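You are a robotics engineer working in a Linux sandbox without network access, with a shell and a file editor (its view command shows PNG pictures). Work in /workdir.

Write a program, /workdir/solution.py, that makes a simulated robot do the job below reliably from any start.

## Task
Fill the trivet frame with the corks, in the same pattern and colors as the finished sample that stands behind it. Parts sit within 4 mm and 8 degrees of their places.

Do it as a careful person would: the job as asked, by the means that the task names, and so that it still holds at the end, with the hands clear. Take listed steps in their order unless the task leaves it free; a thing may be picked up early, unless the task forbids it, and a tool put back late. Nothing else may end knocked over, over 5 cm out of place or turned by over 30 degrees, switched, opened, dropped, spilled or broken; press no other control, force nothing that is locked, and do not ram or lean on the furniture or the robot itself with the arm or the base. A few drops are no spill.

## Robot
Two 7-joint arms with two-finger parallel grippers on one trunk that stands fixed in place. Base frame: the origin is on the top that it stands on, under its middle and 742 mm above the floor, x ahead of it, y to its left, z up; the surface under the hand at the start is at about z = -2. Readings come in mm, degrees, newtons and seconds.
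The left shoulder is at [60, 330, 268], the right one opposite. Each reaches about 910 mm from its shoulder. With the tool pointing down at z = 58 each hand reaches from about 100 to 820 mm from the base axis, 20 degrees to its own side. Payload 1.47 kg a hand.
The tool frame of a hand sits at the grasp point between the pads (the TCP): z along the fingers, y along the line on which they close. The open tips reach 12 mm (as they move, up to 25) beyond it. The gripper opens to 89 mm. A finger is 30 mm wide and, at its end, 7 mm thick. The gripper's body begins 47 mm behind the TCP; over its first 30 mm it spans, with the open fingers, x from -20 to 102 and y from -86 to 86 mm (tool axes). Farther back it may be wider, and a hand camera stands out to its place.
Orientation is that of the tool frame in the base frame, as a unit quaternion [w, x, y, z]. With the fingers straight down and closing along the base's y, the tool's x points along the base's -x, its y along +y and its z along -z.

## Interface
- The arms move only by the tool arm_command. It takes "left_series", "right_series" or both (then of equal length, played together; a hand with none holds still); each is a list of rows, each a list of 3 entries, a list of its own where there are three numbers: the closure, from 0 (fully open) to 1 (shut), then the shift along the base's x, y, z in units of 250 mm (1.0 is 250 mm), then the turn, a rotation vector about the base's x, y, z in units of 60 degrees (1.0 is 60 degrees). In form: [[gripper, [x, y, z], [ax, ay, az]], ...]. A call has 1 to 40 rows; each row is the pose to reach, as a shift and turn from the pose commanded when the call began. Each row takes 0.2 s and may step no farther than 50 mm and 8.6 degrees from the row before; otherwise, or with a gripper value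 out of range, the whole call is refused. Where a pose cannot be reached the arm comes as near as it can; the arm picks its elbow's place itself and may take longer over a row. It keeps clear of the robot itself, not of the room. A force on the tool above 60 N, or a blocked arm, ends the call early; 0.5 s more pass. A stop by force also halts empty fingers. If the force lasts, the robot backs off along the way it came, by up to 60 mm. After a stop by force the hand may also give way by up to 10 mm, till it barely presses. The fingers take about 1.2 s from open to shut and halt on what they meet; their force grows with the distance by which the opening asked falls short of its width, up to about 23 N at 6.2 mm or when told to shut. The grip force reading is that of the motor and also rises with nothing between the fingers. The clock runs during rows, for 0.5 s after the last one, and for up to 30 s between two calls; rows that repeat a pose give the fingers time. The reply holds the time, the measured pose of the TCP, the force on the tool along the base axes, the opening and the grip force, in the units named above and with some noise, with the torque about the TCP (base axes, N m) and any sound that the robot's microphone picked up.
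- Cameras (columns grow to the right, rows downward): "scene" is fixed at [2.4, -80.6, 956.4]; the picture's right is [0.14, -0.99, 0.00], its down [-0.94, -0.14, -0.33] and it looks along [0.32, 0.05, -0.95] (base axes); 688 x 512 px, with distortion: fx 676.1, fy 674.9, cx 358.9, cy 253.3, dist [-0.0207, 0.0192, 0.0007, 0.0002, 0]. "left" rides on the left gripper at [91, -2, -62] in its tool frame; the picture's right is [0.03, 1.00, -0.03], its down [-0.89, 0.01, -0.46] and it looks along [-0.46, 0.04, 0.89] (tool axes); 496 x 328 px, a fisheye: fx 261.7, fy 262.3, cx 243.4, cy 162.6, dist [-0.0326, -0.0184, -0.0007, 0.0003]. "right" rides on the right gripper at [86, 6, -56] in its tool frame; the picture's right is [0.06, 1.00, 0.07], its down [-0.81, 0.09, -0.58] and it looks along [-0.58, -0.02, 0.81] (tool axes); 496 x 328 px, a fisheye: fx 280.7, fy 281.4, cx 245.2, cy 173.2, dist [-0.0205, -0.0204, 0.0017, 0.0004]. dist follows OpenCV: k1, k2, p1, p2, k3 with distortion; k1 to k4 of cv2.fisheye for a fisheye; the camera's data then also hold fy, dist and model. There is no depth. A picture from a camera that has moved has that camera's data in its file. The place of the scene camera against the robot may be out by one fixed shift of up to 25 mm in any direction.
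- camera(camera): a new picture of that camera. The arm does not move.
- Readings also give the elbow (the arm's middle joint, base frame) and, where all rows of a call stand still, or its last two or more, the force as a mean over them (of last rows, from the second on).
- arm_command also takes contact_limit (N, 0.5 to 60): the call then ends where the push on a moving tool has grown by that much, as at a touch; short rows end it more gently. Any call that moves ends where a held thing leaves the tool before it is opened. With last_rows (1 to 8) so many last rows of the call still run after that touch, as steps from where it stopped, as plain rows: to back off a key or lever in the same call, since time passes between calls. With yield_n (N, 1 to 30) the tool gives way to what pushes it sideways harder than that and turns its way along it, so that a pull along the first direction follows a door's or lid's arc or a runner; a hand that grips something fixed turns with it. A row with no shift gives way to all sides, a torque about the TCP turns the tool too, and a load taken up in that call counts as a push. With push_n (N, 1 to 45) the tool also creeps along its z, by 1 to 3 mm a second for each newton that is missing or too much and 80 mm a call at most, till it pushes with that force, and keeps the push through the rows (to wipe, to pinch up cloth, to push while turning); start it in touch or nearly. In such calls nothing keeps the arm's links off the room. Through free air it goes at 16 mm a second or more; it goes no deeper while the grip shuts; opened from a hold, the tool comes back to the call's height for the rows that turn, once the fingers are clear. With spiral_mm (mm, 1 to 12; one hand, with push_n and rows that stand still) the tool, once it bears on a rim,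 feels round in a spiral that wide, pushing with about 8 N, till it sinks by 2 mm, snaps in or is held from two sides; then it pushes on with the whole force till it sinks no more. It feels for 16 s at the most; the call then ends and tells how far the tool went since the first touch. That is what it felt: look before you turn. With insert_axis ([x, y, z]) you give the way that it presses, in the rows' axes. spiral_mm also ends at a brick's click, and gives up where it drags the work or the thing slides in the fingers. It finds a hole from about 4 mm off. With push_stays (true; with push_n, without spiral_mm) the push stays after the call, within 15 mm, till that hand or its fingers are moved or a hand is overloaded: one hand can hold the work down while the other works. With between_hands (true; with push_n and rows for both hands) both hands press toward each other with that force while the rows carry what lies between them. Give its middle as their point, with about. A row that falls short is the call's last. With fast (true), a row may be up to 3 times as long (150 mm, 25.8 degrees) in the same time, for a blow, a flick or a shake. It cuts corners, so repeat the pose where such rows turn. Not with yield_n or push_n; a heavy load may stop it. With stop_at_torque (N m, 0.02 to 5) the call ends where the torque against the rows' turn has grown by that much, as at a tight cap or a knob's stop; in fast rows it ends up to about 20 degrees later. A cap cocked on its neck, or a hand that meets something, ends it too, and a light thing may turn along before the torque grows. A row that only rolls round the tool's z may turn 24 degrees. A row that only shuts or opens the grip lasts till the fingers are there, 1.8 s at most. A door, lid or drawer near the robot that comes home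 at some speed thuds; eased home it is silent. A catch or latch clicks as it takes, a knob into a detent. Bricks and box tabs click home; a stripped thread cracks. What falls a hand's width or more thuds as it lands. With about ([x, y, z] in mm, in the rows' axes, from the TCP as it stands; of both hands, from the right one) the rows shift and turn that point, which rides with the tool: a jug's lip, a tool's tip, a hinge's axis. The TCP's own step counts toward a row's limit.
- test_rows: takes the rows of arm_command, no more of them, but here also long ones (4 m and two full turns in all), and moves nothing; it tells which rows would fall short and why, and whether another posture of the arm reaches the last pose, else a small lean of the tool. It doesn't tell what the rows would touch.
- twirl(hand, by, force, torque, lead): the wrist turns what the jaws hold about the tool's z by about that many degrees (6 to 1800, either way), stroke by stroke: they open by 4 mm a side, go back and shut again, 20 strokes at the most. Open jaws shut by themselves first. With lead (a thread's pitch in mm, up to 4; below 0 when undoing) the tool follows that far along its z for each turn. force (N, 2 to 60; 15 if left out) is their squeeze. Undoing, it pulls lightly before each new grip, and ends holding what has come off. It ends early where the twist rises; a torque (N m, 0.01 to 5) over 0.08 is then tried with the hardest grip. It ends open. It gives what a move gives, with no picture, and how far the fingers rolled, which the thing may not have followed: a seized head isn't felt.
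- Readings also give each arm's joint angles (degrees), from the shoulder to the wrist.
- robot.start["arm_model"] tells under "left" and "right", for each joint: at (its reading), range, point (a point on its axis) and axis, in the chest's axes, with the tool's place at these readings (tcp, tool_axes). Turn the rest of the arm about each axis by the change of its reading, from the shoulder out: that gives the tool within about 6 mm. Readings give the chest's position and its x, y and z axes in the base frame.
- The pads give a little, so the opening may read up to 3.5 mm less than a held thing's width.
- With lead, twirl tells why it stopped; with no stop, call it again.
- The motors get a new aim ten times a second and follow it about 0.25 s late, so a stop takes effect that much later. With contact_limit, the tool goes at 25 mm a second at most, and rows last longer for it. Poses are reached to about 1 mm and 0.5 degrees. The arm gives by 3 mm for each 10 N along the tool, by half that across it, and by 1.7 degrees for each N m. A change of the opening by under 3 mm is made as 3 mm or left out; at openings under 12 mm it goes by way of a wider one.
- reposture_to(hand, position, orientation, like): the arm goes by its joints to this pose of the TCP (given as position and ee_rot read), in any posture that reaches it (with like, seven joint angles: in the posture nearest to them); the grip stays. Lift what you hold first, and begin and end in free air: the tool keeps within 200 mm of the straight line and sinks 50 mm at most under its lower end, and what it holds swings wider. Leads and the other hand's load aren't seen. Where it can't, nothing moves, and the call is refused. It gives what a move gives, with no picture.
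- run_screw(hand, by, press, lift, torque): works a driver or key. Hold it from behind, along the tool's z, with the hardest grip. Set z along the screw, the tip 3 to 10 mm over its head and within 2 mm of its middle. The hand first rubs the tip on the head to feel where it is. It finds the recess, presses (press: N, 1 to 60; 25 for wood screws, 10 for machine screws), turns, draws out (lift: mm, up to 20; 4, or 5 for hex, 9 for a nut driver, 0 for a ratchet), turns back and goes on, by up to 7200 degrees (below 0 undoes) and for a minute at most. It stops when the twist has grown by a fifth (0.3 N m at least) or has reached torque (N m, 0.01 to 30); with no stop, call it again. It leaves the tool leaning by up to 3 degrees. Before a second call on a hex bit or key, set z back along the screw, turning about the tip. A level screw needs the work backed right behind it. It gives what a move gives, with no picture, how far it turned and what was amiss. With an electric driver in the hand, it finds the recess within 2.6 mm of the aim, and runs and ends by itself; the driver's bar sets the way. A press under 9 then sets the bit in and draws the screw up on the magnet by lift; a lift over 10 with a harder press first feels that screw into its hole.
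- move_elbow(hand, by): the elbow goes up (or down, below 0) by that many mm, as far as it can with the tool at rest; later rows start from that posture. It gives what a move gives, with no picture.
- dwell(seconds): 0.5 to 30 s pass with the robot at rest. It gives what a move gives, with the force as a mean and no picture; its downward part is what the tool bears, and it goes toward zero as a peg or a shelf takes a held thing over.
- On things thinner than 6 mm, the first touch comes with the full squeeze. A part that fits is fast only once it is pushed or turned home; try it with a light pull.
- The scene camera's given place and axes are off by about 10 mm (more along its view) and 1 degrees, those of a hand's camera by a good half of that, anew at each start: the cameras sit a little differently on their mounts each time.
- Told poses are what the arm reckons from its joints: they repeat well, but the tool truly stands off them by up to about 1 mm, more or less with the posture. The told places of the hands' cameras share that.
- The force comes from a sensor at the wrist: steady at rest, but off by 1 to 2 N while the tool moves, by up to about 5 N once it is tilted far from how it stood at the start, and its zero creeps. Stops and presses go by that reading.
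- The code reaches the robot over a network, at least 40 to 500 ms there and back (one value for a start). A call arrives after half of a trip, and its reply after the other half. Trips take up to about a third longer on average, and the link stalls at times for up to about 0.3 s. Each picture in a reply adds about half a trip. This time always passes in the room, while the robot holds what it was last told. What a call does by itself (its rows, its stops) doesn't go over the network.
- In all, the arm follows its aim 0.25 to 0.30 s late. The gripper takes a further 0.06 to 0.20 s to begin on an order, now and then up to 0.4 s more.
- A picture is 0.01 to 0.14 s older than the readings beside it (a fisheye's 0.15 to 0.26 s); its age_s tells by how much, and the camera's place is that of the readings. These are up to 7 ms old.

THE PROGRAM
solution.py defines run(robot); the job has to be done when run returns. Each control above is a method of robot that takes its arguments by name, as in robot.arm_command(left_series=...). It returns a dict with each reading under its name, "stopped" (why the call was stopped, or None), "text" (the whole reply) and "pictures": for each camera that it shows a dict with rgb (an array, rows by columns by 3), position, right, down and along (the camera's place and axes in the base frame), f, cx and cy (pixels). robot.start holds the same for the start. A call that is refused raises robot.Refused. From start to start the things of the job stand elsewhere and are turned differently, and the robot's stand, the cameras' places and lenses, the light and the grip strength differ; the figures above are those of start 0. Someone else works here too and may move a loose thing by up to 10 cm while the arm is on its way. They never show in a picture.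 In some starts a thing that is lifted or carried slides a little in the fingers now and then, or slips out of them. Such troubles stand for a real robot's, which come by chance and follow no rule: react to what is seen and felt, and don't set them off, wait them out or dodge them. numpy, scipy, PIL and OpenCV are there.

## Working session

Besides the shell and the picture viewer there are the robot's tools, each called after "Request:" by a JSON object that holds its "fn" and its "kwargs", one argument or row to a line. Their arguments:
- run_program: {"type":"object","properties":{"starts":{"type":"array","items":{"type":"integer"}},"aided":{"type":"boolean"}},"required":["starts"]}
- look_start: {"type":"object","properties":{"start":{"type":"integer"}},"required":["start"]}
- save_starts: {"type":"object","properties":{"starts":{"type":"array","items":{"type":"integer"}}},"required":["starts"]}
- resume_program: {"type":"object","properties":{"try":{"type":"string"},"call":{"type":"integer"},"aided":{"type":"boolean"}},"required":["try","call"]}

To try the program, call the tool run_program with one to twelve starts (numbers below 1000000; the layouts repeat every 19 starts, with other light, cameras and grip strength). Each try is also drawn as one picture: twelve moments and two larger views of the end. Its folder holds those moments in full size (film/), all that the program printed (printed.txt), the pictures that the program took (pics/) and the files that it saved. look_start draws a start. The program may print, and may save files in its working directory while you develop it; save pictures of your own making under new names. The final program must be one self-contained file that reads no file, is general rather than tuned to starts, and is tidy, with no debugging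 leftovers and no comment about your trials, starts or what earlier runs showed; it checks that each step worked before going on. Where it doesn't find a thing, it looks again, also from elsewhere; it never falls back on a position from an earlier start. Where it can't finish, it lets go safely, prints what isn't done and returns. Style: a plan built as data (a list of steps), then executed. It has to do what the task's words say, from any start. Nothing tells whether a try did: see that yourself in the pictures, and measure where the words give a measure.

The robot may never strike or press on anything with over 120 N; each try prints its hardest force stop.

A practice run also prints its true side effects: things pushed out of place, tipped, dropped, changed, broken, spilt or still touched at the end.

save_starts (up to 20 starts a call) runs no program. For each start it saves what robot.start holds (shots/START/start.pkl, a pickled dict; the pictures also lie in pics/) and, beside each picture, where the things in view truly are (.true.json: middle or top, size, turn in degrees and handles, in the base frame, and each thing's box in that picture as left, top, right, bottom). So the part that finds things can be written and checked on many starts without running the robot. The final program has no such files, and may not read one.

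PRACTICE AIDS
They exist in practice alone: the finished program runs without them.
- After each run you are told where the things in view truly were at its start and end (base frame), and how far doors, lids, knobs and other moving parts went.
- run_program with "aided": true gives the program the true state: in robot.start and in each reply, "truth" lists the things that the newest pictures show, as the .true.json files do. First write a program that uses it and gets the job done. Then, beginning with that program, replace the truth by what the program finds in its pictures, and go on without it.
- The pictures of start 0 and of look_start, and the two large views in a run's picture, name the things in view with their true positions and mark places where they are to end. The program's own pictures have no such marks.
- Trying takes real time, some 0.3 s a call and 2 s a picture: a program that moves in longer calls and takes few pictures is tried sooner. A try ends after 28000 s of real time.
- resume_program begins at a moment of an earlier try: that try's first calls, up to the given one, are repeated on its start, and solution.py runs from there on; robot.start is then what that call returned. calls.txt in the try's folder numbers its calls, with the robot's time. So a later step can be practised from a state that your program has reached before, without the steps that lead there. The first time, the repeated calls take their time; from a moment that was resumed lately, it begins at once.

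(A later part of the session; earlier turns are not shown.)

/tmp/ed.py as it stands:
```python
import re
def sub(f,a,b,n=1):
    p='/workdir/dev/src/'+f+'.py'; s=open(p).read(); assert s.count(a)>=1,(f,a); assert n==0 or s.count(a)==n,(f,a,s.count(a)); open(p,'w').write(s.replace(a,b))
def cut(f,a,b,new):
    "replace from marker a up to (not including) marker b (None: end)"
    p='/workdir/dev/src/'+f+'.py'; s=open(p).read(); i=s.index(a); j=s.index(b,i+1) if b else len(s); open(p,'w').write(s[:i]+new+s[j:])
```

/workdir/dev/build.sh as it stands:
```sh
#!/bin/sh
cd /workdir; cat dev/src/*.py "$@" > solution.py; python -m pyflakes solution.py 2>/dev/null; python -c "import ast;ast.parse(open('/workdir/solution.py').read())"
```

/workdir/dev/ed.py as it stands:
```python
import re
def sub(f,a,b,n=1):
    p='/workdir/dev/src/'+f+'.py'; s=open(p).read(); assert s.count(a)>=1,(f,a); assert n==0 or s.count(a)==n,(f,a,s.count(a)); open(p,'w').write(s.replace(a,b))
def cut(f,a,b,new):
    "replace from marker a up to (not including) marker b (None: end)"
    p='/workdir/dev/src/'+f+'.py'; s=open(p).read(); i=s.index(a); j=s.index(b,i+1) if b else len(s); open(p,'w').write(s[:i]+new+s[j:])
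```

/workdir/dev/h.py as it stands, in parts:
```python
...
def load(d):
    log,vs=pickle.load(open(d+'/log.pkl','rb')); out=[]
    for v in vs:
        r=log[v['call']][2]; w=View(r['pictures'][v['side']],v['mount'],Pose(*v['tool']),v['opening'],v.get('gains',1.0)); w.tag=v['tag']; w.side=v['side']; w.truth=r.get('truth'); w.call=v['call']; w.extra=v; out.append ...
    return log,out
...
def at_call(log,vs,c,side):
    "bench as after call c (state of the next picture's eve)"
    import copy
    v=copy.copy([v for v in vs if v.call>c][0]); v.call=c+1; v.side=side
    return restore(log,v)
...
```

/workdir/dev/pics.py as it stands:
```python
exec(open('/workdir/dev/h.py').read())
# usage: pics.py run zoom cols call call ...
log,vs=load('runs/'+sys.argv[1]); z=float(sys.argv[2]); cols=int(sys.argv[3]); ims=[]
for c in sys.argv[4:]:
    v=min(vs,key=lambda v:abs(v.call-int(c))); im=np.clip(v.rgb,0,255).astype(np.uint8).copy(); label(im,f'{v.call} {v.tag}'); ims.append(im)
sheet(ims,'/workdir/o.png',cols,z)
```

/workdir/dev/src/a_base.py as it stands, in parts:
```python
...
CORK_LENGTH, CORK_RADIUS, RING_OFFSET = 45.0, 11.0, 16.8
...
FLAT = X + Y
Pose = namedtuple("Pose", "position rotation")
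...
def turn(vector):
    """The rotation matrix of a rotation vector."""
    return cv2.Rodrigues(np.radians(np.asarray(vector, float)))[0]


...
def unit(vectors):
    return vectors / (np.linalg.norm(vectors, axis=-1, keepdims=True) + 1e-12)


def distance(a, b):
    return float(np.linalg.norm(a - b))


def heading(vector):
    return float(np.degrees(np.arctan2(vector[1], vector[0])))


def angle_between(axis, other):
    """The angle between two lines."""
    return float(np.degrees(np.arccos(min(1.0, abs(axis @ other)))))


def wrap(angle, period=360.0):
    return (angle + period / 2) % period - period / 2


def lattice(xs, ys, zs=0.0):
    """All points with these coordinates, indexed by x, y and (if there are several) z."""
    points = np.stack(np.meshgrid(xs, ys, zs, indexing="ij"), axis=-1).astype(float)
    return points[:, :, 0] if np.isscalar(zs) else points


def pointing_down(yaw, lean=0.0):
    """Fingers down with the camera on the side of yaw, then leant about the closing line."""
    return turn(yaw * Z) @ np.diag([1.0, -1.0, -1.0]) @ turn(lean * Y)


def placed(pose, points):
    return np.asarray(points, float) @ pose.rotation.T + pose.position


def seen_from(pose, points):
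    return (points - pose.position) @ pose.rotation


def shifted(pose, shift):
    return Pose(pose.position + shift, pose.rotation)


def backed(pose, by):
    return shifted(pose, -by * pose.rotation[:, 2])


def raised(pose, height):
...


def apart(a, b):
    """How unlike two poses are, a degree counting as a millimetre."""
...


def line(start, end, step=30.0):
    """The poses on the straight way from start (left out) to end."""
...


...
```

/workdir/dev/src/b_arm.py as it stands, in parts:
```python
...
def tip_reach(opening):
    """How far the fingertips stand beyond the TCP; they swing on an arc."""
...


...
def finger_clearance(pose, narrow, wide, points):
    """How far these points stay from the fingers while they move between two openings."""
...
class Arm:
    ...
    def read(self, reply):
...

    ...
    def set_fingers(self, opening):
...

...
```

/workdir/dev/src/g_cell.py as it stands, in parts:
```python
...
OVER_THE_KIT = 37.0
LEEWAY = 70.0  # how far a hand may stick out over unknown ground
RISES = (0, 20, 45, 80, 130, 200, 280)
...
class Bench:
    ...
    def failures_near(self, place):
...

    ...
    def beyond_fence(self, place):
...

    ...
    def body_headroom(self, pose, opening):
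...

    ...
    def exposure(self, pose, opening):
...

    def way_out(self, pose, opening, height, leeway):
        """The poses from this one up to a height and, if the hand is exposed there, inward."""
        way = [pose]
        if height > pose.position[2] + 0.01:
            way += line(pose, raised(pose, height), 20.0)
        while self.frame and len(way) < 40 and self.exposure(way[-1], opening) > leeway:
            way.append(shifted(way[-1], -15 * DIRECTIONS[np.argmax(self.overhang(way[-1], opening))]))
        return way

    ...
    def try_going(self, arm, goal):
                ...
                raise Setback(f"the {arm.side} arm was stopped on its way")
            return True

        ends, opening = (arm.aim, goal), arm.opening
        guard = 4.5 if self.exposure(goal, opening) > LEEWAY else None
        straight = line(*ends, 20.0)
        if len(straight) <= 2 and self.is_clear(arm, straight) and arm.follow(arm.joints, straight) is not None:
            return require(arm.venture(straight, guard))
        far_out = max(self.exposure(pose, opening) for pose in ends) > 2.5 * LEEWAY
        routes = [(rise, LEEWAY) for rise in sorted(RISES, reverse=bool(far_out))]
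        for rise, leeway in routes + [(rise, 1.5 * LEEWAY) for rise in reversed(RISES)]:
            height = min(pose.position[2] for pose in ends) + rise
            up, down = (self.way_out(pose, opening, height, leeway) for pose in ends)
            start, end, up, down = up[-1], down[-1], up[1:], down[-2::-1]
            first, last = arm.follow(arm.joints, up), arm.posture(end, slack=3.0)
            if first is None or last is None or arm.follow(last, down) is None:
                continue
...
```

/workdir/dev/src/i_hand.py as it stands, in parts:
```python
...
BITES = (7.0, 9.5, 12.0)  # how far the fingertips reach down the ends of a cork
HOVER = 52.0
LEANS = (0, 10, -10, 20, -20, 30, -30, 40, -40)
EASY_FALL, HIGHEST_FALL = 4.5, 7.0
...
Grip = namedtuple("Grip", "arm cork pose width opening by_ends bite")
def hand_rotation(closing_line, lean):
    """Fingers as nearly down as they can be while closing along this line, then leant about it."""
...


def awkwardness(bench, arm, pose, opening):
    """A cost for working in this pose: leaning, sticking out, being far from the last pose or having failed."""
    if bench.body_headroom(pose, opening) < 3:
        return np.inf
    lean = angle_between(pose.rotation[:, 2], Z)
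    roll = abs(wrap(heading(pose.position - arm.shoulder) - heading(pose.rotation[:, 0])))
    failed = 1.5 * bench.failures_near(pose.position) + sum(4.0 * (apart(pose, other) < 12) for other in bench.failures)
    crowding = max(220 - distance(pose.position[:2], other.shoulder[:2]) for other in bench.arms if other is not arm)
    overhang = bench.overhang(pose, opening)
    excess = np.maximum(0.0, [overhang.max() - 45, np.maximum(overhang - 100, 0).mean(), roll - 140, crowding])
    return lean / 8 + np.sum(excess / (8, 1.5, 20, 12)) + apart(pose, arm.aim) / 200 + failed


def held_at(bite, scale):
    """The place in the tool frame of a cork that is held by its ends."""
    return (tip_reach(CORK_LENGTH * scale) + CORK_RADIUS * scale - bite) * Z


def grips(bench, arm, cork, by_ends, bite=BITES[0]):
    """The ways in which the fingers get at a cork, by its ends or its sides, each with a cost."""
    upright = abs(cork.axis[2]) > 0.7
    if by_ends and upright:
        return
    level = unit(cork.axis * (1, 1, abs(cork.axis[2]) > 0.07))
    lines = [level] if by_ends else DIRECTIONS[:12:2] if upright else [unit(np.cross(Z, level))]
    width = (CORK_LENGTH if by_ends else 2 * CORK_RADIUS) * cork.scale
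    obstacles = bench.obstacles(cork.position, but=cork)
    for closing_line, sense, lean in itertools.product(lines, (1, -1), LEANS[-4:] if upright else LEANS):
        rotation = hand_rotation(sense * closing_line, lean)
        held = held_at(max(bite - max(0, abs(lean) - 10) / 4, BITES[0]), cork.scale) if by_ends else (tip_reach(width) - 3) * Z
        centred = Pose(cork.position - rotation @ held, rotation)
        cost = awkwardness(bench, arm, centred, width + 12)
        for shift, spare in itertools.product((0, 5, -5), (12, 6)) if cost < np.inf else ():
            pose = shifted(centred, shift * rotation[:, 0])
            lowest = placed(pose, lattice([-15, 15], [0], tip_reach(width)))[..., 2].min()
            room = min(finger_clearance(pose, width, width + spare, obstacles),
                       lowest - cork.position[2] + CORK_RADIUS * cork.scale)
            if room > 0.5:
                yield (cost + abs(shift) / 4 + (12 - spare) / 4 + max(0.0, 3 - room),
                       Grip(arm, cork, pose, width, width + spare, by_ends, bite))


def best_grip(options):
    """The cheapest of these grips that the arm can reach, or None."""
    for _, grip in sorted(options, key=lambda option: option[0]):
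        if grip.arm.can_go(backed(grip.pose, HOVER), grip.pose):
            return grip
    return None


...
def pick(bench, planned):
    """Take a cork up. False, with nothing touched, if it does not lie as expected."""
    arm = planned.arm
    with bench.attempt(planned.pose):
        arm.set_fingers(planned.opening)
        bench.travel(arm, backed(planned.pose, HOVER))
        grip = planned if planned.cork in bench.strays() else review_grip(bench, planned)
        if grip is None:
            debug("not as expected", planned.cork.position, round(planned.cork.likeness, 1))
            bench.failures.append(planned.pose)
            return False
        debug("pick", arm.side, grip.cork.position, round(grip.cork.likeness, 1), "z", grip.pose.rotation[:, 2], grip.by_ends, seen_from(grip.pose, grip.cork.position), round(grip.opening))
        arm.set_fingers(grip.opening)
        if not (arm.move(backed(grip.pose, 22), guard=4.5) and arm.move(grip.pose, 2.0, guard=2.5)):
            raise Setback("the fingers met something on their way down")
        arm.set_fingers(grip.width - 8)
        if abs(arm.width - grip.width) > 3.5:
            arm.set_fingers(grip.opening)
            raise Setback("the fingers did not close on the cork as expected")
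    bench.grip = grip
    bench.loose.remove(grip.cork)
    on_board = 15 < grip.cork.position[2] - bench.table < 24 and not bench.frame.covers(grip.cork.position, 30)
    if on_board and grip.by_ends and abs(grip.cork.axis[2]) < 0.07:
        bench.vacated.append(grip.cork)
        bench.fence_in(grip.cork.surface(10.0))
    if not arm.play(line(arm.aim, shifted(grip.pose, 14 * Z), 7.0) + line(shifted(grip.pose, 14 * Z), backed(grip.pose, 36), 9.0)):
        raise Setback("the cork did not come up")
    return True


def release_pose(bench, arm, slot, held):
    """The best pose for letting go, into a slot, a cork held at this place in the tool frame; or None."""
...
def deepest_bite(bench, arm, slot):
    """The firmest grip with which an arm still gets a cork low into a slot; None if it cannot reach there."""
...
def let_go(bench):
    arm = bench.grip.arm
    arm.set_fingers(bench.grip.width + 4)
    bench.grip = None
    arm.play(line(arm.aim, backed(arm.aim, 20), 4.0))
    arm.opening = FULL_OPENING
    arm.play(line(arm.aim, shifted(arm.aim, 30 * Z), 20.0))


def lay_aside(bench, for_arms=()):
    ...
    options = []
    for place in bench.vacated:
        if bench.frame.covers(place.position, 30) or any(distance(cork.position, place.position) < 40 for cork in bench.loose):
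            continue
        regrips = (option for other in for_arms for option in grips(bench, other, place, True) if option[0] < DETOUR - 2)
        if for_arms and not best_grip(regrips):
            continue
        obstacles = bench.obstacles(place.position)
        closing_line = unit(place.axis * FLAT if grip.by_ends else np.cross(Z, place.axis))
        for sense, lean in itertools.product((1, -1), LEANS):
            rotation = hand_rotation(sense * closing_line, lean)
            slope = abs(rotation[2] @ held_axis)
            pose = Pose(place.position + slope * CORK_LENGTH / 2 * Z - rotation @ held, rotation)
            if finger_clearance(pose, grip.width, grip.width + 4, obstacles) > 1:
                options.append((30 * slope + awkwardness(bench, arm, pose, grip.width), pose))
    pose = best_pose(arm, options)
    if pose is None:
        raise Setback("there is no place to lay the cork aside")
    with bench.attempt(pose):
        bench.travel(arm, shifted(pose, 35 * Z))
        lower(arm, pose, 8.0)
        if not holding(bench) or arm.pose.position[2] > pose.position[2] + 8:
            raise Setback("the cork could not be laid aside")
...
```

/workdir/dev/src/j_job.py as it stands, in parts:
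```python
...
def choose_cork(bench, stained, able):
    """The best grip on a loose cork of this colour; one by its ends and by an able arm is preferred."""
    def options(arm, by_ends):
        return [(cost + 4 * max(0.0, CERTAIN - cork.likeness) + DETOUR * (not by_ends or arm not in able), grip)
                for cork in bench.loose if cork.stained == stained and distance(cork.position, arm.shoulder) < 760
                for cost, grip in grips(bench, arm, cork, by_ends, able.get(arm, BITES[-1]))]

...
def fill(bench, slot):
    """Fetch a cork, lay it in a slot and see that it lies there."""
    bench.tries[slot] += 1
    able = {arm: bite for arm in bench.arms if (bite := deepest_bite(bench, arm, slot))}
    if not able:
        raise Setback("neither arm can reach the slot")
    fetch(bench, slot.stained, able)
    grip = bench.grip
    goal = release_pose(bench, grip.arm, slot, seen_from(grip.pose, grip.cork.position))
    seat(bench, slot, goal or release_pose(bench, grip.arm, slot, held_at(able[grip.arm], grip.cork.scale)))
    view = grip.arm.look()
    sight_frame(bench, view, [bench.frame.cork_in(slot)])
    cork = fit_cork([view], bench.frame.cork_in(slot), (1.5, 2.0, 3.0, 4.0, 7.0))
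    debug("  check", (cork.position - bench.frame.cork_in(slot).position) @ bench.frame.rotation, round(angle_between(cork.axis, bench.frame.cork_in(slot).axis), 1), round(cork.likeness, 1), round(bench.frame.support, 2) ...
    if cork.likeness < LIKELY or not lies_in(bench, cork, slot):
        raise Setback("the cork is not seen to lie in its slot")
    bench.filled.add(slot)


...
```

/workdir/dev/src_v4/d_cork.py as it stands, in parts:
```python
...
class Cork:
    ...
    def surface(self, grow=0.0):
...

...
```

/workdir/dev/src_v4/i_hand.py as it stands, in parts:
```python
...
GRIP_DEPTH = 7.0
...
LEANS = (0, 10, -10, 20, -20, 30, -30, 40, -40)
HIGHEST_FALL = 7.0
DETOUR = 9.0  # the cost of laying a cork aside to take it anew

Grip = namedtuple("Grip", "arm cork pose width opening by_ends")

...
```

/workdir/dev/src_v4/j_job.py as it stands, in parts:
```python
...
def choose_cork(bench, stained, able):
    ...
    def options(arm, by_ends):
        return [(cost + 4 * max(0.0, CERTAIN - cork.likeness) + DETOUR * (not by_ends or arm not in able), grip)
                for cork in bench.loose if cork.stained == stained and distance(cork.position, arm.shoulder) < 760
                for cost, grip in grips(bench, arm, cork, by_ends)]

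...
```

View /workdir/o.png

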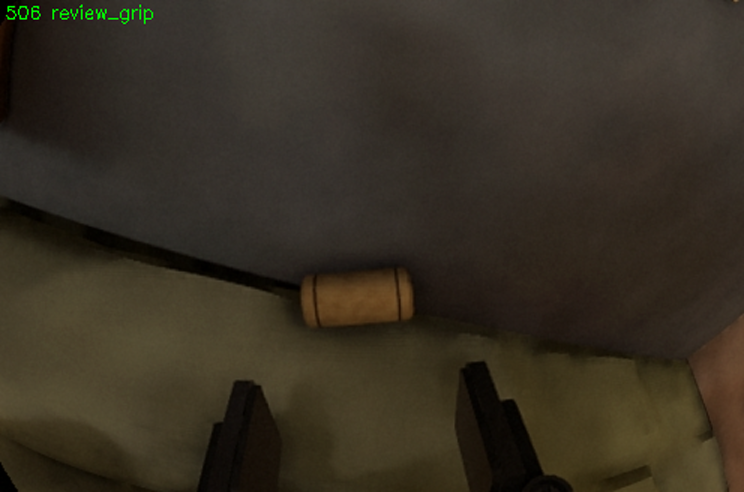

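```bash
cd /workdir && cat > /tmp/e3.py <<'E'
exec(open('/workdir/dev/ed.py').read())
import shutil
shutil.copy('/workdir/dev/src_v4/i_hand.py','/workdir/dev/src/i_hand.py')
sub('j_job','for cost, grip in grips(bench, arm, cork, by_ends, able.get(arm, BITES[-1]))]','for cost, grip in grips(bench, arm, cork, by_ends)]')
sub('j_job','''    able = {arm: bite for arm in bench.arms if (bite := deepest_bite(bench, arm, slot))}
''','''    held = held_depth(bench.frame.scale) * Z
    able = [arm for arm in bench.arms if release_pose(bench, arm, slot, held)]
''')
sub('j_job','held_at(able[grip.arm], grip.cork.scale)))','held))')
sub('i_hand','"arm cork pose width opening by_ends")','"arm cork pose width span opening by_ends")  # span exceeds width on a cork that lies askew')
sub('i_hand','HIGHEST_FALL = 7.0\n','SKEWS = (0, 22, -22, 45, -45, 68, -68)\nHIGHEST_FALL = 7.0\n')
sub('i_hand','''    failed = 1.5 * bench.failures_near(pose.position) + sum(4.0 * (apart(pose, other) < 12) for other in bench.failures)
''','''    failed = 1.5 * bench.failures_near(pose.position) + 4 * sum(apart(pose, other) < 12 for other in bench.failures) ** 2
''')
cut('i_hand','def grips(','def best_grip(','''def held_depth(scale):
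    """How far beyond the TCP the middle of a cork is when it is held by its ends."""
    return tip_reach(CORK_LENGTH * scale) + CORK_RADIUS * scale - GRIP_DEPTH


def grips(bench, arm, cork, by_ends):
    """The ways in which the fingers get at a cork, by its ends or else across it, each with a cost."""
    upright, radius = abs(cork.axis[2]) > 0.7, CORK_RADIUS * cork.scale
    if by_ends and upright:
        return
    level = X if upright else unit(cork.axis * (1, 1, abs(cork.axis[2]) > 0.07))
    lines = [level] if by_ends else [turn(skew * Z) @ unit(np.cross(Z, level)) for skew in SKEWS]
    width = CORK_LENGTH * cork.scale if by_ends else 2 * radius
    obstacles = bench.obstacles(cork.position, but=cork)
    for closing_line, sense, lean in itertools.product(lines, (1, -1), LEANS[-4:] if upright else LEANS):
        span = width if by_ends else float(np.ptp(cork.surface() @ closing_line))
        depth = held_depth(cork.scale) if by_ends else tip_reach(span) - 3
        rotation = hand_rotation(sense * closing_line, lean)
        centred = Pose(cork.position - depth * rotation[:, 2], rotation)
        cost = awkwardness(bench, arm, centred, span + 12) + (span - width) / 6
        for shift, spare in itertools.product((0, 5, -5), (12, 6)) if cost < np.inf else ():
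            pose = shifted(centred, shift * rotation[:, 0])
            lowest = placed(pose, lattice([-15, 15], [0], tip_reach(width)))[..., 2].min()
            room = min(finger_clearance(pose, width, span + spare, obstacles), lowest - cork.position[2] + radius)
            if room > 0.5:
                yield (cost + abs(shift) / 4 + (12 - spare) / 4 + max(0.0, 3 - room),
                       Grip(arm, cork, pose, width, span, span + spare, by_ends))


''')
sub('i_hand','if abs(arm.width - grip.width) > 3.5:','if not grip.width - 3.5 < arm.width < grip.span + 3.5:')
sub('i_hand','arm.set_fingers(bench.grip.width + 4)','arm.set_fingers(max(arm.width - 1, bench.grip.width) + 4)')
sub('i_hand','''        closing_line = unit(place.axis * FLAT if grip.by_ends else np.cross(Z, place.axis))
        for sense, lean in itertools.product((1, -1), LEANS):
            rotation = hand_rotation(sense * closing_line, lean)
            slope = abs(rotation[2] @ held_axis)
            pose = Pose(place.position + slope * CORK_LENGTH / 2 * Z - rotation @ held, rotation)
            if finger_clearance(pose, grip.width, grip.width + 4, obstacles) > 1:
''','''        for half_turn, lean in itertools.product((0, 180), LEANS):
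            yaw = heading(place.axis) - heading(pointing_down(0, lean) @ held_axis) + half_turn
            rotation = pointing_down(yaw, lean)
            slope = abs(rotation[2] @ held_axis)
            pose = Pose(place.position + slope * CORK_LENGTH / 2 * Z - rotation @ held, rotation)
            if finger_clearance(pose, grip.width, grip.span + 4, obstacles) > 1:
''')
E
python /tmp/e3.py; cat dev/mkresume.py
cat > /tmp/t.py <<'E'
exec(open('/workdir/dev/h.py').read())
for run,c in (('021_start211',501),('020_start211',503)):
    log,vs=load('runs/'+run); b=at_call(log,vs,c,'left'); b.surveys=3
    print([(k.position,k.axis) for k in b.loose if not k.stained])
    for i in range(12):
        t=time.time(); g=choose_cork(b,False,b.arms)
        if not g: print(None); break
        print(g.arm.side,g.by_ends,round(g.span),round(heading(g.pose.rotation[:,0])),g.pose.rotation[:,2],seen_from(g.pose,g.cork.position),round(b.exposure(g.pose,g.opening)),round(awkwardness(b,g.arm,g.pose,g.opening),1),round(time.time()-t,1)); b.failures.append(g.pose)
E
python /tmp/t.py
```

```text
"usage: mkresume.py RUN CALL [extra.py]: builds a solution that carries on with the recorded bench"
exec(open('/workdir/dev/h.py').read())
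log,vs=load('runs/'+sys.argv[1]); c=int(sys.argv[2])
s=[v for v in vs if v.call>c][0].extra['state']
s['gains']=[[v for v in vs if v.side==h][-1].extra['gains'] for h in ('left','right')]
open('/tmp/resume.py','w').write(f'''
def _restore(b):
    import pickle
    s = pickle.loads({pickle.dumps(s)!r})
    b.sample = Sample(*s['sample']); b.table = s['table']; b.fence[:] = s['fence']; adopt_frame(b, Frame(*s['frame'])); b.room = np.maximum(b.room, b.fence); b.make_room(b.sample.position)
    b.slots = [Slot(*x) for x in s['slots']]; b.filled = {{Slot(*x) for x in s['filled']}}; b.loose = [Cork(*x) for x in s['loose']]; b.vacated = [Cork(*x) for x in s['vacated']]; b.surveys = 1
    for a, m, g in zip(b.arms, s['mounts'], s['gains']): a.mount, a.gains = m, g
    b.out = [a for a in b.arms if a.aim.position[2] < 500]
def preparation(b): return [Step('restore', _restore)]
''')
os.system('sh dev/build.sh dev/rec.py /tmp/resume.py '+' '.join(sys.argv[3:]))
[(array([627.03, 390.16,   3.44]), array([-0.67,  0.74,  0.02]))]
left True 44 -138 [ 0.25  0.23 -0.94] [-0.   0.  27.4] 199 30.9 0.1
left True 44 -138 [ 0.13  0.12 -0.98] [-0.   0.  27.4] 214 35.1 0.1
left True 44 -138 [ 0.25  0.23 -0.94] [-0.   0.  27.4] 199 37.9 0.1
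left True 44 -138 [ 0.  0. -1.] [ 0.   0.  27.4] 229 40.9 0.1
left True 44 -138 [ 0.13  0.12 -0.98] [-0.   0.  27.4] 214 43.6 0.1
left True 44 -138 [ 0.  0. -1.] [ 0.   0.  27.4] 229 47.9 0.2
left True 44 42 [ 0.37  0.34 -0.87] [-5.   0.  27.4] 235 51.7 0.2
left False 49 -160 [ 0.32  0.12 -0.94] [ 5.    0.   19.97] 188 41.9 0.2
left True 44 -138 [ 0.25  0.23 -0.94] [-0.   0.  27.4] 199 58.9 0.2
left True 44 42 [ 0.37  0.34 -0.87] [-5.   0.  27.4] 235 60.2 0.2
left False 46 177 [ 0.34 -0.02 -0.94] [ 5.   -0.   20.37] 198 49.8 0.2
left True 44 -138 [-0.13 -0.12 -0.98] [ 0.  -0.  27.4] 268 65.5 0.2
[(array([594.63, 249.47,   1.95]), array([ 0.09,  1.  , -0.01]))]
left False 21 85 [-0.03 -0.34 -0.94] [-0.   -0.   21.98] 206 32.8 0.1
left False 36 107 [ 0.1  -0.33 -0.94] [-0.   -0.   21.16] 193 31.0 0.0
left False 21 85 [-0.03 -0.34 -0.94] [-0.   -0.   21.98] 206 39.8 0.1
left False 36 107 [ 0.1  -0.33 -0.94] [-0.   -0.   21.16] 193 38.0 0.0
left False 21 85 [-0.03 -0.34 -0.94] [-0.   -0.   21.98] 206 54.8 0.1
left False 36 107 [ 0.1  -0.33 -0.94] [-0.   -0.   21.16] 193 53.0 0.0
left False 21 85 [-0.03 -0.34 -0.94] [-0.   -0.   21.98] 206 77.8 0.1
left False 36 107 [ 0.1  -0.33 -0.94] [-0.   -0.   21.16] 193 76.0 0.0
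left False 21 85 [-0.03 -0.34 -0.94] [-0.   -0.   21.98] 206 108.8 0.1
left False 36 107 [ 0.1  -0.33 -0.94] [-0.   -0.   21.16] 193 107.0 0.0
left False 21 85 [-0.03 -0.34 -0.94] [-0.   -0.   21.98] 206 147.8 0.1
left False 36 107 [ 0.1  -0.33 -0.94] [-0.   -0.   21.16] 193 146.0 0.0
```

```bash
cd /workdir && cat > /tmp/e4.py <<'E'
exec(open('/workdir/dev/ed.py').read())
sub('i_hand','''    failed = 1.5 * bench.failures_near(pose.position) + 4 * sum(apart(pose, other) < 12 for other in bench.failures) ** 2
''','')
sub('i_hand','''    return lean / 8 + np.sum(excess / (8, 1.5, 20, 12)) + apart(pose, arm.aim) / 200 + failed
''','''    cost = lean / 8 + np.sum(excess / (8, 1.5, 20, 12)) + apart(pose, arm.aim) / 200
    repeats = sum(apart(pose, other) < 12 for other in bench.failures)
    return (cost + 2 * repeats) * (1 + repeats) + 1.5 * bench.failures_near(pose.position)
''')
E
python /tmp/e4.py; python /tmp/t.py | head -10; sed -i 's/b.make_room(b.sample.position)/b.make_room(b.sample.position-40*X)/; s/b.surveys = 1/b.surveys = 3/' dev/mkresume.py; python dev/mkresume.py 021_start211 501
```

```text
[(array([627.03, 390.16,   3.44]), array([-0.67,  0.74,  0.02]))]
left True 44 -138 [ 0.25  0.23 -0.94] [-0.   0.  27.4] 199 30.9 0.1
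left True 44 -138 [ 0.13  0.12 -0.98] [-0.   0.  27.4] 214 35.1 0.1
left True 44 -138 [ 0.  0. -1.] [ 0.   0.  27.4] 229 39.4 0.1
left True 44 42 [ 0.37  0.34 -0.87] [-5.   0.  27.4] 235 47.2 0.2
left False 49 -160 [ 0.32  0.12 -0.94] [ 5.    0.   19.97] 188 37.4 0.2
left False 46 177 [ 0.34 -0.02 -0.94] [ 5.   -0.   20.37] 198 42.3 0.2
left True 44 -138 [-0.13 -0.12 -0.98] [ 0.  -0.  27.4] 268 58.0 0.2
left False 49 -160 [ 0.  0. -1.] [ 0.    0.   19.97] 216 46.3 0.2
left False 36 154 [ 0.31 -0.15 -0.94] [-0.    0.   21.16] 210 49.8 0.2
```

Request:
{"fn": "resume_program", "kwargs": {
  "try": "021_start211",
  "call": 501
}}

```text
start 211: the program ran to its end; ended at 1874 s after 178 calls; force stops 0; side effects: none; picture: runs/022_start211/film.png
truly, at the start (base frame, mm): trivet frame middle [331.0, 94.0, 2.0], turned -50.0 degrees; plain cork middle [392.0, 289.0, 10.0], turned 81.0 degrees; plain cork middle [405.0, 374.0, 10.0], turned 81.0 degrees; stained cork middle [439.0, -187.0, 9.0], turned 98.0 degrees; stained cork middle [429.0, -119.0, 9.0], turned 95.0 degrees; plain cork middle [338.0, 306.0, 10.0], turned 78.0 degrees; plain cork middle [350.0, 383.0, 10.0], turned 81.0 degrees; stained cork middle [383.0, -195.0, 9.0], turned 98.0 degrees; stained cork middle [373.0, -123.0, 9.0], turned 98.0 degrees; plain cork middle [283.0, 315.0, 10.0], turned 81.0 degrees; plain cork middle [295.0, 391.0, 10.0], turned 81.0 degrees; stained cork middle [328.0, -203.0, 9.0], turned 98.0 degrees; stained cork middle [318.0, -131.0, 9.0], turned 98.0 degrees; plain cork middle [228.0, 323.0, 10.0], turned 81.0 degrees; plain cork middle [240.0, 400.0, 10.0], turned 81.0 degrees; stained cork middle [273.0, -211.0, 9.0], turned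 -86.0 degrees
truly, at the end (base frame, mm): trivet frame middle [331.0, 94.0, 2.0], turned -50.0 degrees; plain cork middle [328.0, 155.0, 13.0], turned 129.0 degrees; plain cork middle [389.0, 81.0, 13.0], turned 129.0 degrees; stained cork middle [361.0, 134.0, 13.0], turned -140.0 degrees; stained cork middle [301.0, 55.0, 13.0], turned -139.0 degrees; plain cork middle [254.0, 93.0, 13.0], turned 130.0 degrees; plain cork middle [345.0, 169.0, 13.0], turned -51.0 degrees; stained cork middle [287.0, 71.0, 13.0], turned 41.0 degrees; stained cork middle [355.0, 66.0, 13.0], turned 40.0 degrees; plain cork middle [271.0, 107.0, 13.0], turned 131.0 degrees; plain cork middle [316.0, 19.0, 13.0], turned 130.0 degrees; stained cork middle [307.0, 123.0, 13.0], turned 40.0 degrees; stained cork middle [369.0, 49.0, 13.0], turned 40.0 degrees; plain cork middle [630.0, 392.0, 1.0], turned 132.0 degrees; plain cork middle [333.0, 33.0, 13.0], turned 130.0 degrees; stained cork middle [374.0, 117.0, 13.0], turned -140.0 degrees
```

```bash
cd /workdir && grep -v '^$' runs/022_start211/printed.txt | grep -v 'free the\|inspect\|\] fill' | cut -c1-170 | head -40; cat > /tmp/t.py <<'E'
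exec(open('/workdir/dev/h.py').read())
log,vs=load('runs/'+sys.argv[1])
for i,(n,k,r) in enumerate(log):
    if isinstance(r,dict) and r.get('stopped') and 'left_series' in k:
        R=Rotation.from_quat(r['left_ee_rot'],scalar_first=True).as_matrix()
        print(i,k.get('contact_limit'),r['left_position'],round(heading(R[:,0])),R[:,2],r['left_contact_force'],r['left_ft_torque'],np.round(r['left_joint angles']),r['stopped'][:90])
E
python /tmp/t.py 022_start211
```

```text
[0] restore
[5]     pick left [629.5 391.2   1.9] 11.0 z [ 0.3  0.2 -0.9] True [-0.  -0.  27.4] 56
[7]   the fingers met something on their way down
[20]   the left arm was stopped on its way
[30]   the left arm was stopped on its way
[40]   the left arm was stopped on its way
[50]   the left arm was stopped on its way
[60]   the left arm was stopped on its way
[69]   # arm_command ['the left wrist leant on something, up to 62 N', 'stopped in row 11 (left hand): the arm was blocked (hand on something outside); the commanded pose
[70]   # arm_command ['the left wrist leant on something, up to 12 N']
[70]   the left arm was stopped on its way
[80]   the left arm was stopped on its way
[85] put a stray cork right
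[89]     roll left True [0.3 0.6 0.3] [-4.1 -2.7 -1.8]
[91]       end [ -4.7  -0.7 -14. ]
[102]   the left arm was stopped on its way
[112]   the left arm was stopped on its way
[122]   the left arm was stopped on its way
[132]   the left arm was stopped on its way
[142]   the left arm was stopped on its way
[152]   the left arm was stopped on its way
[162]   the left arm was stopped on its way
[172]   the left arm was stopped on its way
[177] fold the left arm away
[178] fold the right arm away
[178] Not done: plain slot B of cell (0, 0)
[178] cpu 242
7 2.5 [616.6, 380.0, 47.7] -138 [ 0.26  0.22 -0.94] [-0.8, -0.9, 0.8] [0.04, 0.08, 0.01] [   1.   25.   -5.  121.  -29.   20. -115.] stopped in row 3 (left hand): the force on the tool changed by as much as was asked; the c
19 4.5 [609.7, 379.1, 360.8] -138 [ 0.13  0.12 -0.98] [-0.1, -0.8, 0.5] [0.09, 0.05, 0.02] [  -1.    8.   -2.   87.   -6.   77. -140.] stopped in row 10 (left hand): the force on the tool changed by as much as was asked; the 
29 4.5 [595.4, 381.6, 361.0] -138 [-0. -0. -1.] [0.2, -0.7, 0.6] [0.09, 0.04, -0.02] [  -1.   13.   -6.   79.    1.   88. -145.] stopped in row 10 (left hand): the force on the tool changed by as much as was asked; the 
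39 4.5 [585.8, 367.6, 355.8] 42 [ 0.26  0.23 -0.94] [0.2, -0.5, 0.7] [0.06, 0.06, 0.02] [ -0.  -3.   1. 105. -15.  64.  48.] stopped in row 11 (left hand): the force on the tool changed by as much as was asked; the 
49 4.5 [609.8, 385.2, 353.0] -160 [ 0.16  0.05 -0.98] [-0.1, -0.7, 1.0] [0.11, 0.01, 0.02] [   2.    7.   -7.   91.   -2.   72. -165.] stopped in row 9 (left hand): the force on the tool changed by as much as was asked; the c
59 4.5 [607.9, 389.6, 352.5] 177 [ 0.18 -0.01 -0.98] [0.5, -0.5, 0.7] [0.11, 0.11, 0.01] [-45.   8.  41.  92.  -4.  72. 173.] stopped in row 9 (left hand): the force on the tool changed by as much as was asked; the c
69 4.5 [572.7, 382.2, 359.5] -139 [-0.14 -0.12 -0.98] [0.7, -0.9, 0.8] [0.16, 0.07, -0.03] [  -5.   17.   -5.   72.    7.   99. -148.] stopped in row 11 (left hand): the arm was blocked (hand on something outside); the comman
79 4.5 [595.3, 381.3, 203.4] -160 [ 0. -0. -1.] [-0.3, -1.1, 1.1] [0.16, 0.01, -0.02] [  21.   16.  -29.  104.    9.   63. -172.] stopped in row 9 (left hand): the force on the tool changed by as much as was asked; the c
89 2.0 [326.7, 90.1, 49.0] 42 [-0. -0. -1.] [0.6, -0.9, 1.5] [0.15, 0.09, 0.0] [ 36.   0.   6. 152.   0.  28.  84.] stopped in row 13 (left hand): the force on the tool changed by as much as was asked; the 
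101 4.5 [596.0, 372.0, 353.3] -116 [ 0.08  0.15 -0.98] [-1.3, -0.5, 1.6] [0.03, -0.07, -0.03] [   1.    8.   -2.   89.   -9.   79. -116.] stopped in row 10 (left hand): the force on the tool changed by as much as was asked; the 
111 4.5 [607.1, 402.1, 178.6] 153 [ 0.3  -0.15 -0.94] [-0.9, -1.2, 0.6] [0.12, 0.07, 0.05] [ -7.   9.  -4. 120.  21.  37. 127.] stopped in row 19 (left hand): the force on the tool changed by as much as was asked; the 
121 4.5 [568.4, 367.9, 360.3] 41 [ 0.13  0.12 -0.98] [0.0, -0.8, 0.4] [0.08, 0.1, 0.07] [-0. -0. -1. 98. -7. 75. 41.] stopped in row 11 (left hand): the force on the tool changed by as much as was asked; the 
131 4.5 [606.9, 393.8, 353.4] 154 [ 0.16 -0.08 -0.98] [-0.4, -0.7, 0.3] [0.1, 0.08, 0.1] [ -8.   7.  -1.  90.   6.  75. 144.] stopped in row 10 (left hand): the force on the tool changed by as much as was asked; the 
141 4.5 [594.3, 381.5, 154.5] 176 [-0. -0. -1.] [0.8, -0.8, 0.9] [0.14, 0.13, 0.0] [-133.  -31.  118.  106.   31.   62.  150.] stopped in row 10 (left hand): the force on the tool changed by as much as was asked; the 
151 4.5 [591.1, 380.8, 356.9] 132 [ 0.01  0.   -1.  ] [-1.9, -1.3, 1.7] [0.19, -0.05, 0.09] [ -4.  11.  -2.  82.   0.  86. 126.] stopped in row 11 (left hand): the force on the tool changed by as much as was asked; the 
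161 4.5 [588.1, 379.4, 353.4] -116 [ 0.  0. -1.] [0.4, -0.7, 1.2] [0.09, 0.09, -0.01] [  -4.   11.   -2.   83.    0.   86. -122.] stopped in row 10 (left hand): the force on the tool changed by as much as was asked; the 
171 4.5 [598.6, 382.9, 354.9] 154 [ 0. -0. -1.] [0.6, -0.7, 1.0] [0.12, 0.09, 0.0] [ -2.  13.  -4.  79.   1.  87. 147.] stopped in row 11 (left hand): the force on the tool changed by as much as was asked; the 
```

```bash
cd /workdir && cat > /tmp/e5.py <<'E'
exec(open('/workdir/dev/ed.py').read())
sub('i_hand','LEANS = (0, 10, -10, 20, -20, 30, -30, 40, -40)','LEANS = (0, 10, -10, 18, -18, 30, -30, 40, -40)')
sub('g_cell','''        way = [pose]
        if height > pose.position[2] + 0.01:
            way += line(pose, raised(pose, height), 20.0)
''','''        way, rise = [pose], height - pose.position[2]
        if rise > 0.01:
            tops = raised(pose, height), backed(pose, -rise / pose.rotation[2, 2])
            way += line(pose, min(tops, key=lambda top: max(leeway, self.exposure(top, opening))), 20.0)
''')
E
python /tmp/e5.py; python dev/mkresume.py 021_start211 501
```

```text
(no output)
```

Request:
{"fn": "resume_program", "kwargs": {
  "try": "021_start211",
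  "call": 501
}}

```text
start 211: the program ran to its end; ended at 2028 s after 240 calls; force stops 0; side effects: none; picture: runs/023_start211/film.png
truly, at the start (base frame, mm): trivet frame middle [331.0, 94.0, 2.0], turned -50.0 degrees; plain cork middle [392.0, 289.0, 10.0], turned 81.0 degrees; plain cork middle [405.0, 374.0, 10.0], turned 81.0 degrees; stained cork middle [439.0, -187.0, 9.0], turned 98.0 degrees; stained cork middle [429.0, -119.0, 9.0], turned 95.0 degrees; plain cork middle [338.0, 306.0, 10.0], turned 78.0 degrees; plain cork middle [350.0, 383.0, 10.0], turned 81.0 degrees; stained cork middle [383.0, -195.0, 9.0], turned 98.0 degrees; stained cork middle [373.0, -123.0, 9.0], turned 98.0 degrees; plain cork middle [283.0, 315.0, 10.0], turned 81.0 degrees; plain cork middle [295.0, 391.0, 10.0], turned 81.0 degrees; stained cork middle [328.0, -203.0, 9.0], turned 98.0 degrees; stained cork middle [318.0, -131.0, 9.0], turned 98.0 degrees; plain cork middle [228.0, 323.0, 10.0], turned 81.0 degrees; plain cork middle [240.0, 400.0, 10.0], turned 81.0 degrees; stained cork middle [273.0, -211.0, 9.0], turned -86.0 degrees
truly, at the end (base frame, mm): trivet frame middle [331.0, 94.0, 2.0], turned -50.0 degrees; plain cork middle [328.0, 155.0, 13.0], turned 129.0 degrees; plain cork middle [389.0, 81.0, 13.0], turned 129.0 degrees; stained cork middle [361.0, 134.0, 13.0], turned -140.0 degrees; stained cork middle [301.0, 55.0, 13.0], turned -139.0 degrees; plain cork middle [254.0, 93.0, 13.0], turned 130.0 degrees; plain cork middle [345.0, 169.0, 13.0], turned -51.0 degrees; stained cork middle [287.0, 71.0, 13.0], turned 41.0 degrees; stained cork middle [355.0, 66.0, 13.0], turned 40.0 degrees; plain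 cork middle [271.0, 107.0, 13.0], turned 131.0 degrees; plain cork middle [316.0, 19.0, 13.0], turned 130.0 degrees; stained cork middle [307.0, 123.0, 13.0], turned 40.0 degrees; stained cork middle [369.0, 49.0, 13.0], turned 40.0 degrees; plain cork middle [630.0, 392.0, 1.0], turned 132.0 degrees; plain cork middle [333.0, 33.0, 13.0], turned 130.0 degrees; stained cork middle [374.0, 117.0, 13.0], turned -140.0 degrees
```

```bash
cd /workdir && grep -v '^$' runs/023_start211/printed.txt | grep -v 'free the\|inspect\|\] fill' | cut -c1-150 | head -32; python /tmp/t.py 023_start211 | cut -c1-130 | head -12; python dev/pics.py 021_start211 1.2 2 478 480 497 501
```

```text
[0] restore
[5]     pick left [629.6 391.5   1.2] 11.1 z [ 0.2  0.2 -1. ] True [-0.  -0.  27.4] 56
[6]   the fingers met something on their way down
[7]   the left arm fell short of its aim
[8] the left arm fell short of its aim
[19]   the left arm was stopped on its way
[29]   the left arm was stopped on its way
[34] put a stray cork right
[38]     roll left True [0.3 0.2 0.1] [-4.3 -2.8 -1.5]
[40]       end [ -4.9  -0.2 -14.7]
[51]     pick left [628.5 391.1   1.6] 10.3 z [ 0.3  0.1 -1. ] False [ 5.  0. 20.] 61
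[54]   the fingers met something on their way down
[67]     not as expected [628.5 391.1   1.6] 6.2
[79]     boards 4 [(array([ 351.8, -160.6,    0.5]), 232, 143, 0.91), (array([287. , 352.6,   0.5]), 294, 156, 0.91)] 17
[108]     corks Counter({(False, True): 1})
[113]   the left arm was stopped on its way
[123]     pick left [629.  391.7   1.9] 9.3 z [ 0.3 -0.  -1. ] False [ 5.   0.  20.4] 58
[125]   the fingers met something on their way down
[137]   # arm_command ['the left wrist leant on something, up to 59 N', 'stopped in row 11 (left hand): the arm was blocked (hand on something outside
[138]   # arm_command ['the left wrist leant on something, up to 11 N']
[138]   the left arm was stopped on its way
[148]   the left arm was stopped on its way
[158]     pick left [629.  391.7   1.7] 7.2 z [ 0.3 -0.1 -1. ] False [-0.  -0.  21.2] 48
[160]   the fingers met something on their way down
[161]   the left arm fell short of its aim
[162] the left arm fell short of its aim
[174]   the left arm was stopped on its way
[184]   the left arm was stopped on its way
[194]   the left arm was stopped on its way
[204]   the left arm was stopped on its way
[214]   the left arm was stopped on its way
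[224]   the left arm was stopped on its way
6 4.5 [613.5, 377.0, 63.2] -138 [ 0.23  0.21 -0.95] [-0.8, -0.4, 0.9] [0.04, 0.03, -0.05] [   3.   23.   -6.  121.  -23.   24. -12
18 4.5 [610.9, 375.3, 139.6] -139 [ 0.14  0.12 -0.98] [-0.5, -0.4, 0.8] [0.06, -0.03, 0.02] [   0.   16.   -3.  114.   -8.   42. -
28 4.5 [596.0, 382.7, 359.6] -138 [ 0.01 -0.   -1.  ] [0.0, -0.7, 0.7] [0.07, 0.08, 0.0] [  -0.   13.   -6.   79.    2.   88. -145
38 2.0 [326.5, 90.5, 49.0] 43 [-0. -0. -1.] [0.5, -0.8, 1.4] [0.13, 0.06, 0.0] [ 36.  -0.   6. 152.   0.  28.  84.] stopped in row
54 2.5 [621.5, 388.3, 41.1] -159 [ 0.29  0.11 -0.95] [-0.3, -0.6, 1.0] [0.07, 0.02, 0.01] [  -1.   26.   -4.  123.  -11.   14. -15
112 4.5 [586.8, 352.2, 181.7] 44 [ 0.23  0.21 -0.95] [-0.4, -0.5, 0.8] [0.07, -0.01, 0.06] [  3.   6.  -1. 122. -19.  40.  59.] st
125 4.5 [619.7, 391.9, 46.1] 178 [ 0.31 -0.01 -0.95] [0.0, -0.7, 0.8] [0.1, 0.06, 0.03] [-15.  25.   8. 124.  -1.  13. 171.] stopp
137 4.5 [572.0, 383.2, 360.2] -137 [-0.14 -0.12 -0.98] [0.9, -0.7, 0.9] [0.13, 0.11, -0.03] [  -4.   17.   -6.   72.    8.  100. -
147 4.5 [594.9, 381.9, 203.5] -160 [ 0. -0. -1.] [-0.3, -1.0, 0.6] [0.14, 0.07, -0.01] [  17.   15.  -25.  104.    7.   63. -170.]
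160 4.5 [611.8, 399.1, 58.2] 154 [ 0.28 -0.13 -0.95] [-0.8, -1.5, 0.8] [0.18, 0.05, 0.1] [ -9.  23.   0. 122.  27.  22. 122.] stop
173 4.5 [602.6, 339.2, 333.7] -116 [ 0.08  0.16 -0.98] [0.9, -0.6, 0.8] [0.08, 0.15, 0.02] [   5.    9.   -2.   90.   -9.   77. -1
183 4.5 [594.7, 382.3, 154.6] 177 [ 0.01 -0.   -1.  ] [-2.1, -1.8, 2.5] [0.23, -0.19, -0.03] [-132.  -32.  117.  107.   32.   61. 
```

View /workdir/o.png

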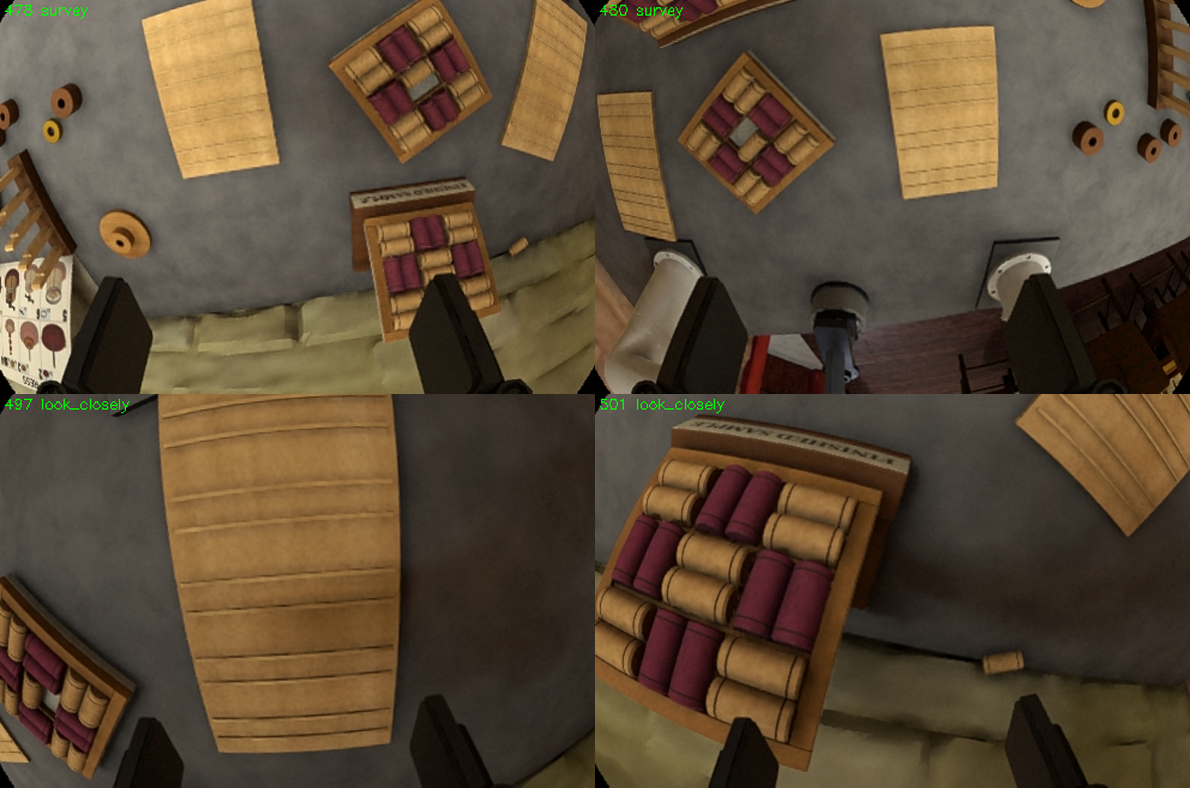

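```bash
cd /workdir && cat > /tmp/e6.py <<'E'
exec(open('/workdir/dev/ed.py').read())
sub('g_cell','LEEWAY = 70.0  # how far a hand may stick out over unknown ground','LEEWAY, FAR_OUT = 70.0, 160.0  # how far a hand may stick out over unknown ground freely, and with care')
sub('g_cell','> 2.5 * LEEWAY','> FAR_OUT')
cut('i_hand','def awkwardness(','def held_depth(','''def awkwardness(bench, arm, pose, opening):
    """A cost for working in this pose: leaning, sticking out, being far from the last pose or having failed."""
    overhang, failures = bench.overhang(pose, opening), bench.failures_near(pose.position)
    if bench.body_headroom(pose, opening) < 3 or (overhang.max() > FAR_OUT and failures > 5):
        return np.inf
    lean = angle_between(pose.rotation[:, 2], Z)
    roll = abs(wrap(heading(pose.position - arm.shoulder) - heading(pose.rotation[:, 0])))
    crowding = max(220 - distance(pose.position[:2], other.shoulder[:2]) for other in bench.arms if other is not arm)
    excess = [(overhang.max() - 45) / 8, overhang.max() - FAR_OUT, np.maximum(overhang - 100, 0).mean() / 1.5,
              (roll - 140) / 20, crowding / 12]
    cost = lean / 8 + np.maximum(excess, 0).sum() + apart(pose, arm.aim) / 200
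    repeats = sum(apart(pose, other) < 12 for other in bench.failures)
    return (cost + 2 * repeats) * (1 + repeats) + 1.5 * failures


''')
sub('i_hand','''    for closing_line, sense, lean in itertools.product(lines, (1, -1), LEANS[-4:] if upright else LEANS):
        span = width if by_ends else float(np.ptp(cork.surface() @ closing_line))
        depth = held_depth(cork.scale) if by_ends else tip_reach(span) - 3
        rotation = hand_rotation(sense * closing_line, lean)
        centred = Pose(cork.position - depth * rotation[:, 2], rotation)
        cost = awkwardness(bench, arm, centred, span + 12) + (span - width) / 6
        for shift, spare in itertools.product((0, 5, -5), (12, 6)) if cost < np.inf else ():
            pose = shifted(centred, shift * rotation[:, 0])
            lowest = placed(pose, lattice([-15, 15], [0], tip_reach(width)))[..., 2].min()
            room = min(finger_clearance(pose, width, span + spare, obstacles), lowest - cork.position[2] + radius)
            if room > 0.5:
                yield (cost + abs(shift) / 4 + (12 - spare) / 4 + max(0.0, 3 - room),
                       Grip(arm, cork, pose, width, span, span + spare, by_ends))
''','''    aside = 8 if bench.beyond_fence(cork.position) > LEEWAY else 5
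    for closing_line in lines:
        span = width if by_ends else float(np.ptp(cork.surface() @ closing_line))
        depth = held_depth(cork.scale) if by_ends else tip_reach(span) - 2
        for sense, lean, shift in itertools.product((1, -1), LEANS[-4:] if upright else LEANS, (0, aside, -aside)):
            rotation = hand_rotation(sense * closing_line, lean)
            pose = Pose(cork.position - rotation @ (shift, 0, depth), rotation)
            cost = awkwardness(bench, arm, pose, span + 12) + (span - width) / 6 + abs(shift) / 4
            lowest = placed(pose, lattice([-15, 15], [0], tip_reach(width)))[..., 2].min()
            for spare in (12, 6) if cost < np.inf else ():
                room = min(finger_clearance(pose, width, span + spare, obstacles), lowest - cork.position[2] + radius)
                if room > 0.5:
                    yield (cost + (12 - spare) / 4 + max(0.0, 3 - room),
                           Grip(arm, cork, pose, width, span, span + spare, by_ends))
''')
E
python /tmp/e6.py; python dev/mkresume.py 021_start211 501
```

```text
(no output)
```

Request:
{"fn": "resume_program", "kwargs": {
  "try": "021_start211",
  "call": 501
}}

```text
start 211: the program ran to its end; ended at 2197 s after 304 calls; force stops 0; side effects: none; picture: runs/024_start211/film.png
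truly, at the start (base frame, mm): trivet frame middle [331.0, 94.0, 2.0], turned -50.0 degrees; plain cork middle [392.0, 289.0, 10.0], turned 81.0 degrees; plain cork middle [405.0, 374.0, 10.0], turned 81.0 degrees; stained cork middle [439.0, -187.0, 9.0], turned 98.0 degrees; stained cork middle [429.0, -119.0, 9.0], turned 95.0 degrees; plain cork middle [338.0, 306.0, 10.0], turned 78.0 degrees; plain cork middle [350.0, 383.0, 10.0], turned 81.0 degrees; stained cork middle [383.0, -195.0, 9.0], turned 98.0 degrees; stained cork middle [373.0, -123.0, 9.0], turned 98.0 degrees; plain cork middle [283.0, 315.0, 10.0], turned 81.0 degrees; plain cork middle [295.0, 391.0, 10.0], turned 81.0 degrees; stained cork middle [328.0, -203.0, 9.0], turned 98.0 degrees; stained cork middle [318.0, -131.0, 9.0], turned 98.0 degrees; plain cork middle [228.0, 323.0, 10.0], turned 81.0 degrees; plain cork middle [240.0, 400.0, 10.0], turned 81.0 degrees; stained cork middle [273.0, -211.0, 9.0], turned -86.0 degrees
truly, at the end (base frame, mm): trivet frame middle [331.0, 94.0, 2.0], turned -50.0 degrees; plain cork middle [328.0, 155.0, 13.0], turned 129.0 degrees; plain cork middle [389.0, 81.0, 13.0], turned 129.0 degrees; stained cork middle [361.0, 134.0, 13.0], turned -140.0 degrees; stained cork middle [301.0, 55.0, 13.0], turned -139.0 degrees; plain cork middle [254.0, 93.0, 13.0], turned 130.0 degrees; plain cork middle [345.0, 169.0, 13.0], turned -51.0 degrees; stained cork middle [287.0, 71.0, 13.0], turned 41.0 degrees; stained cork middle [355.0, 66.0, 13.0], turned 40.0 degrees; plain cork middle [271.0, 107.0, 13.0], turned 131.0 degrees; plain cork middle [316.0, 19.0, 13.0], turned 130.0 degrees; stained cork middle [307.0, 123.0, 13.0], turned 40.0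 degrees; stained cork middle [369.0, 49.0, 13.0], turned 40.0 degrees; plain cork middle [630.0, 392.0, 1.0], turned 132.0 degrees; plain cork middle [333.0, 33.0, 13.0], turned 130.0 degrees; stained cork middle [374.0, 117.0, 13.0], turned -140.0 degrees
```

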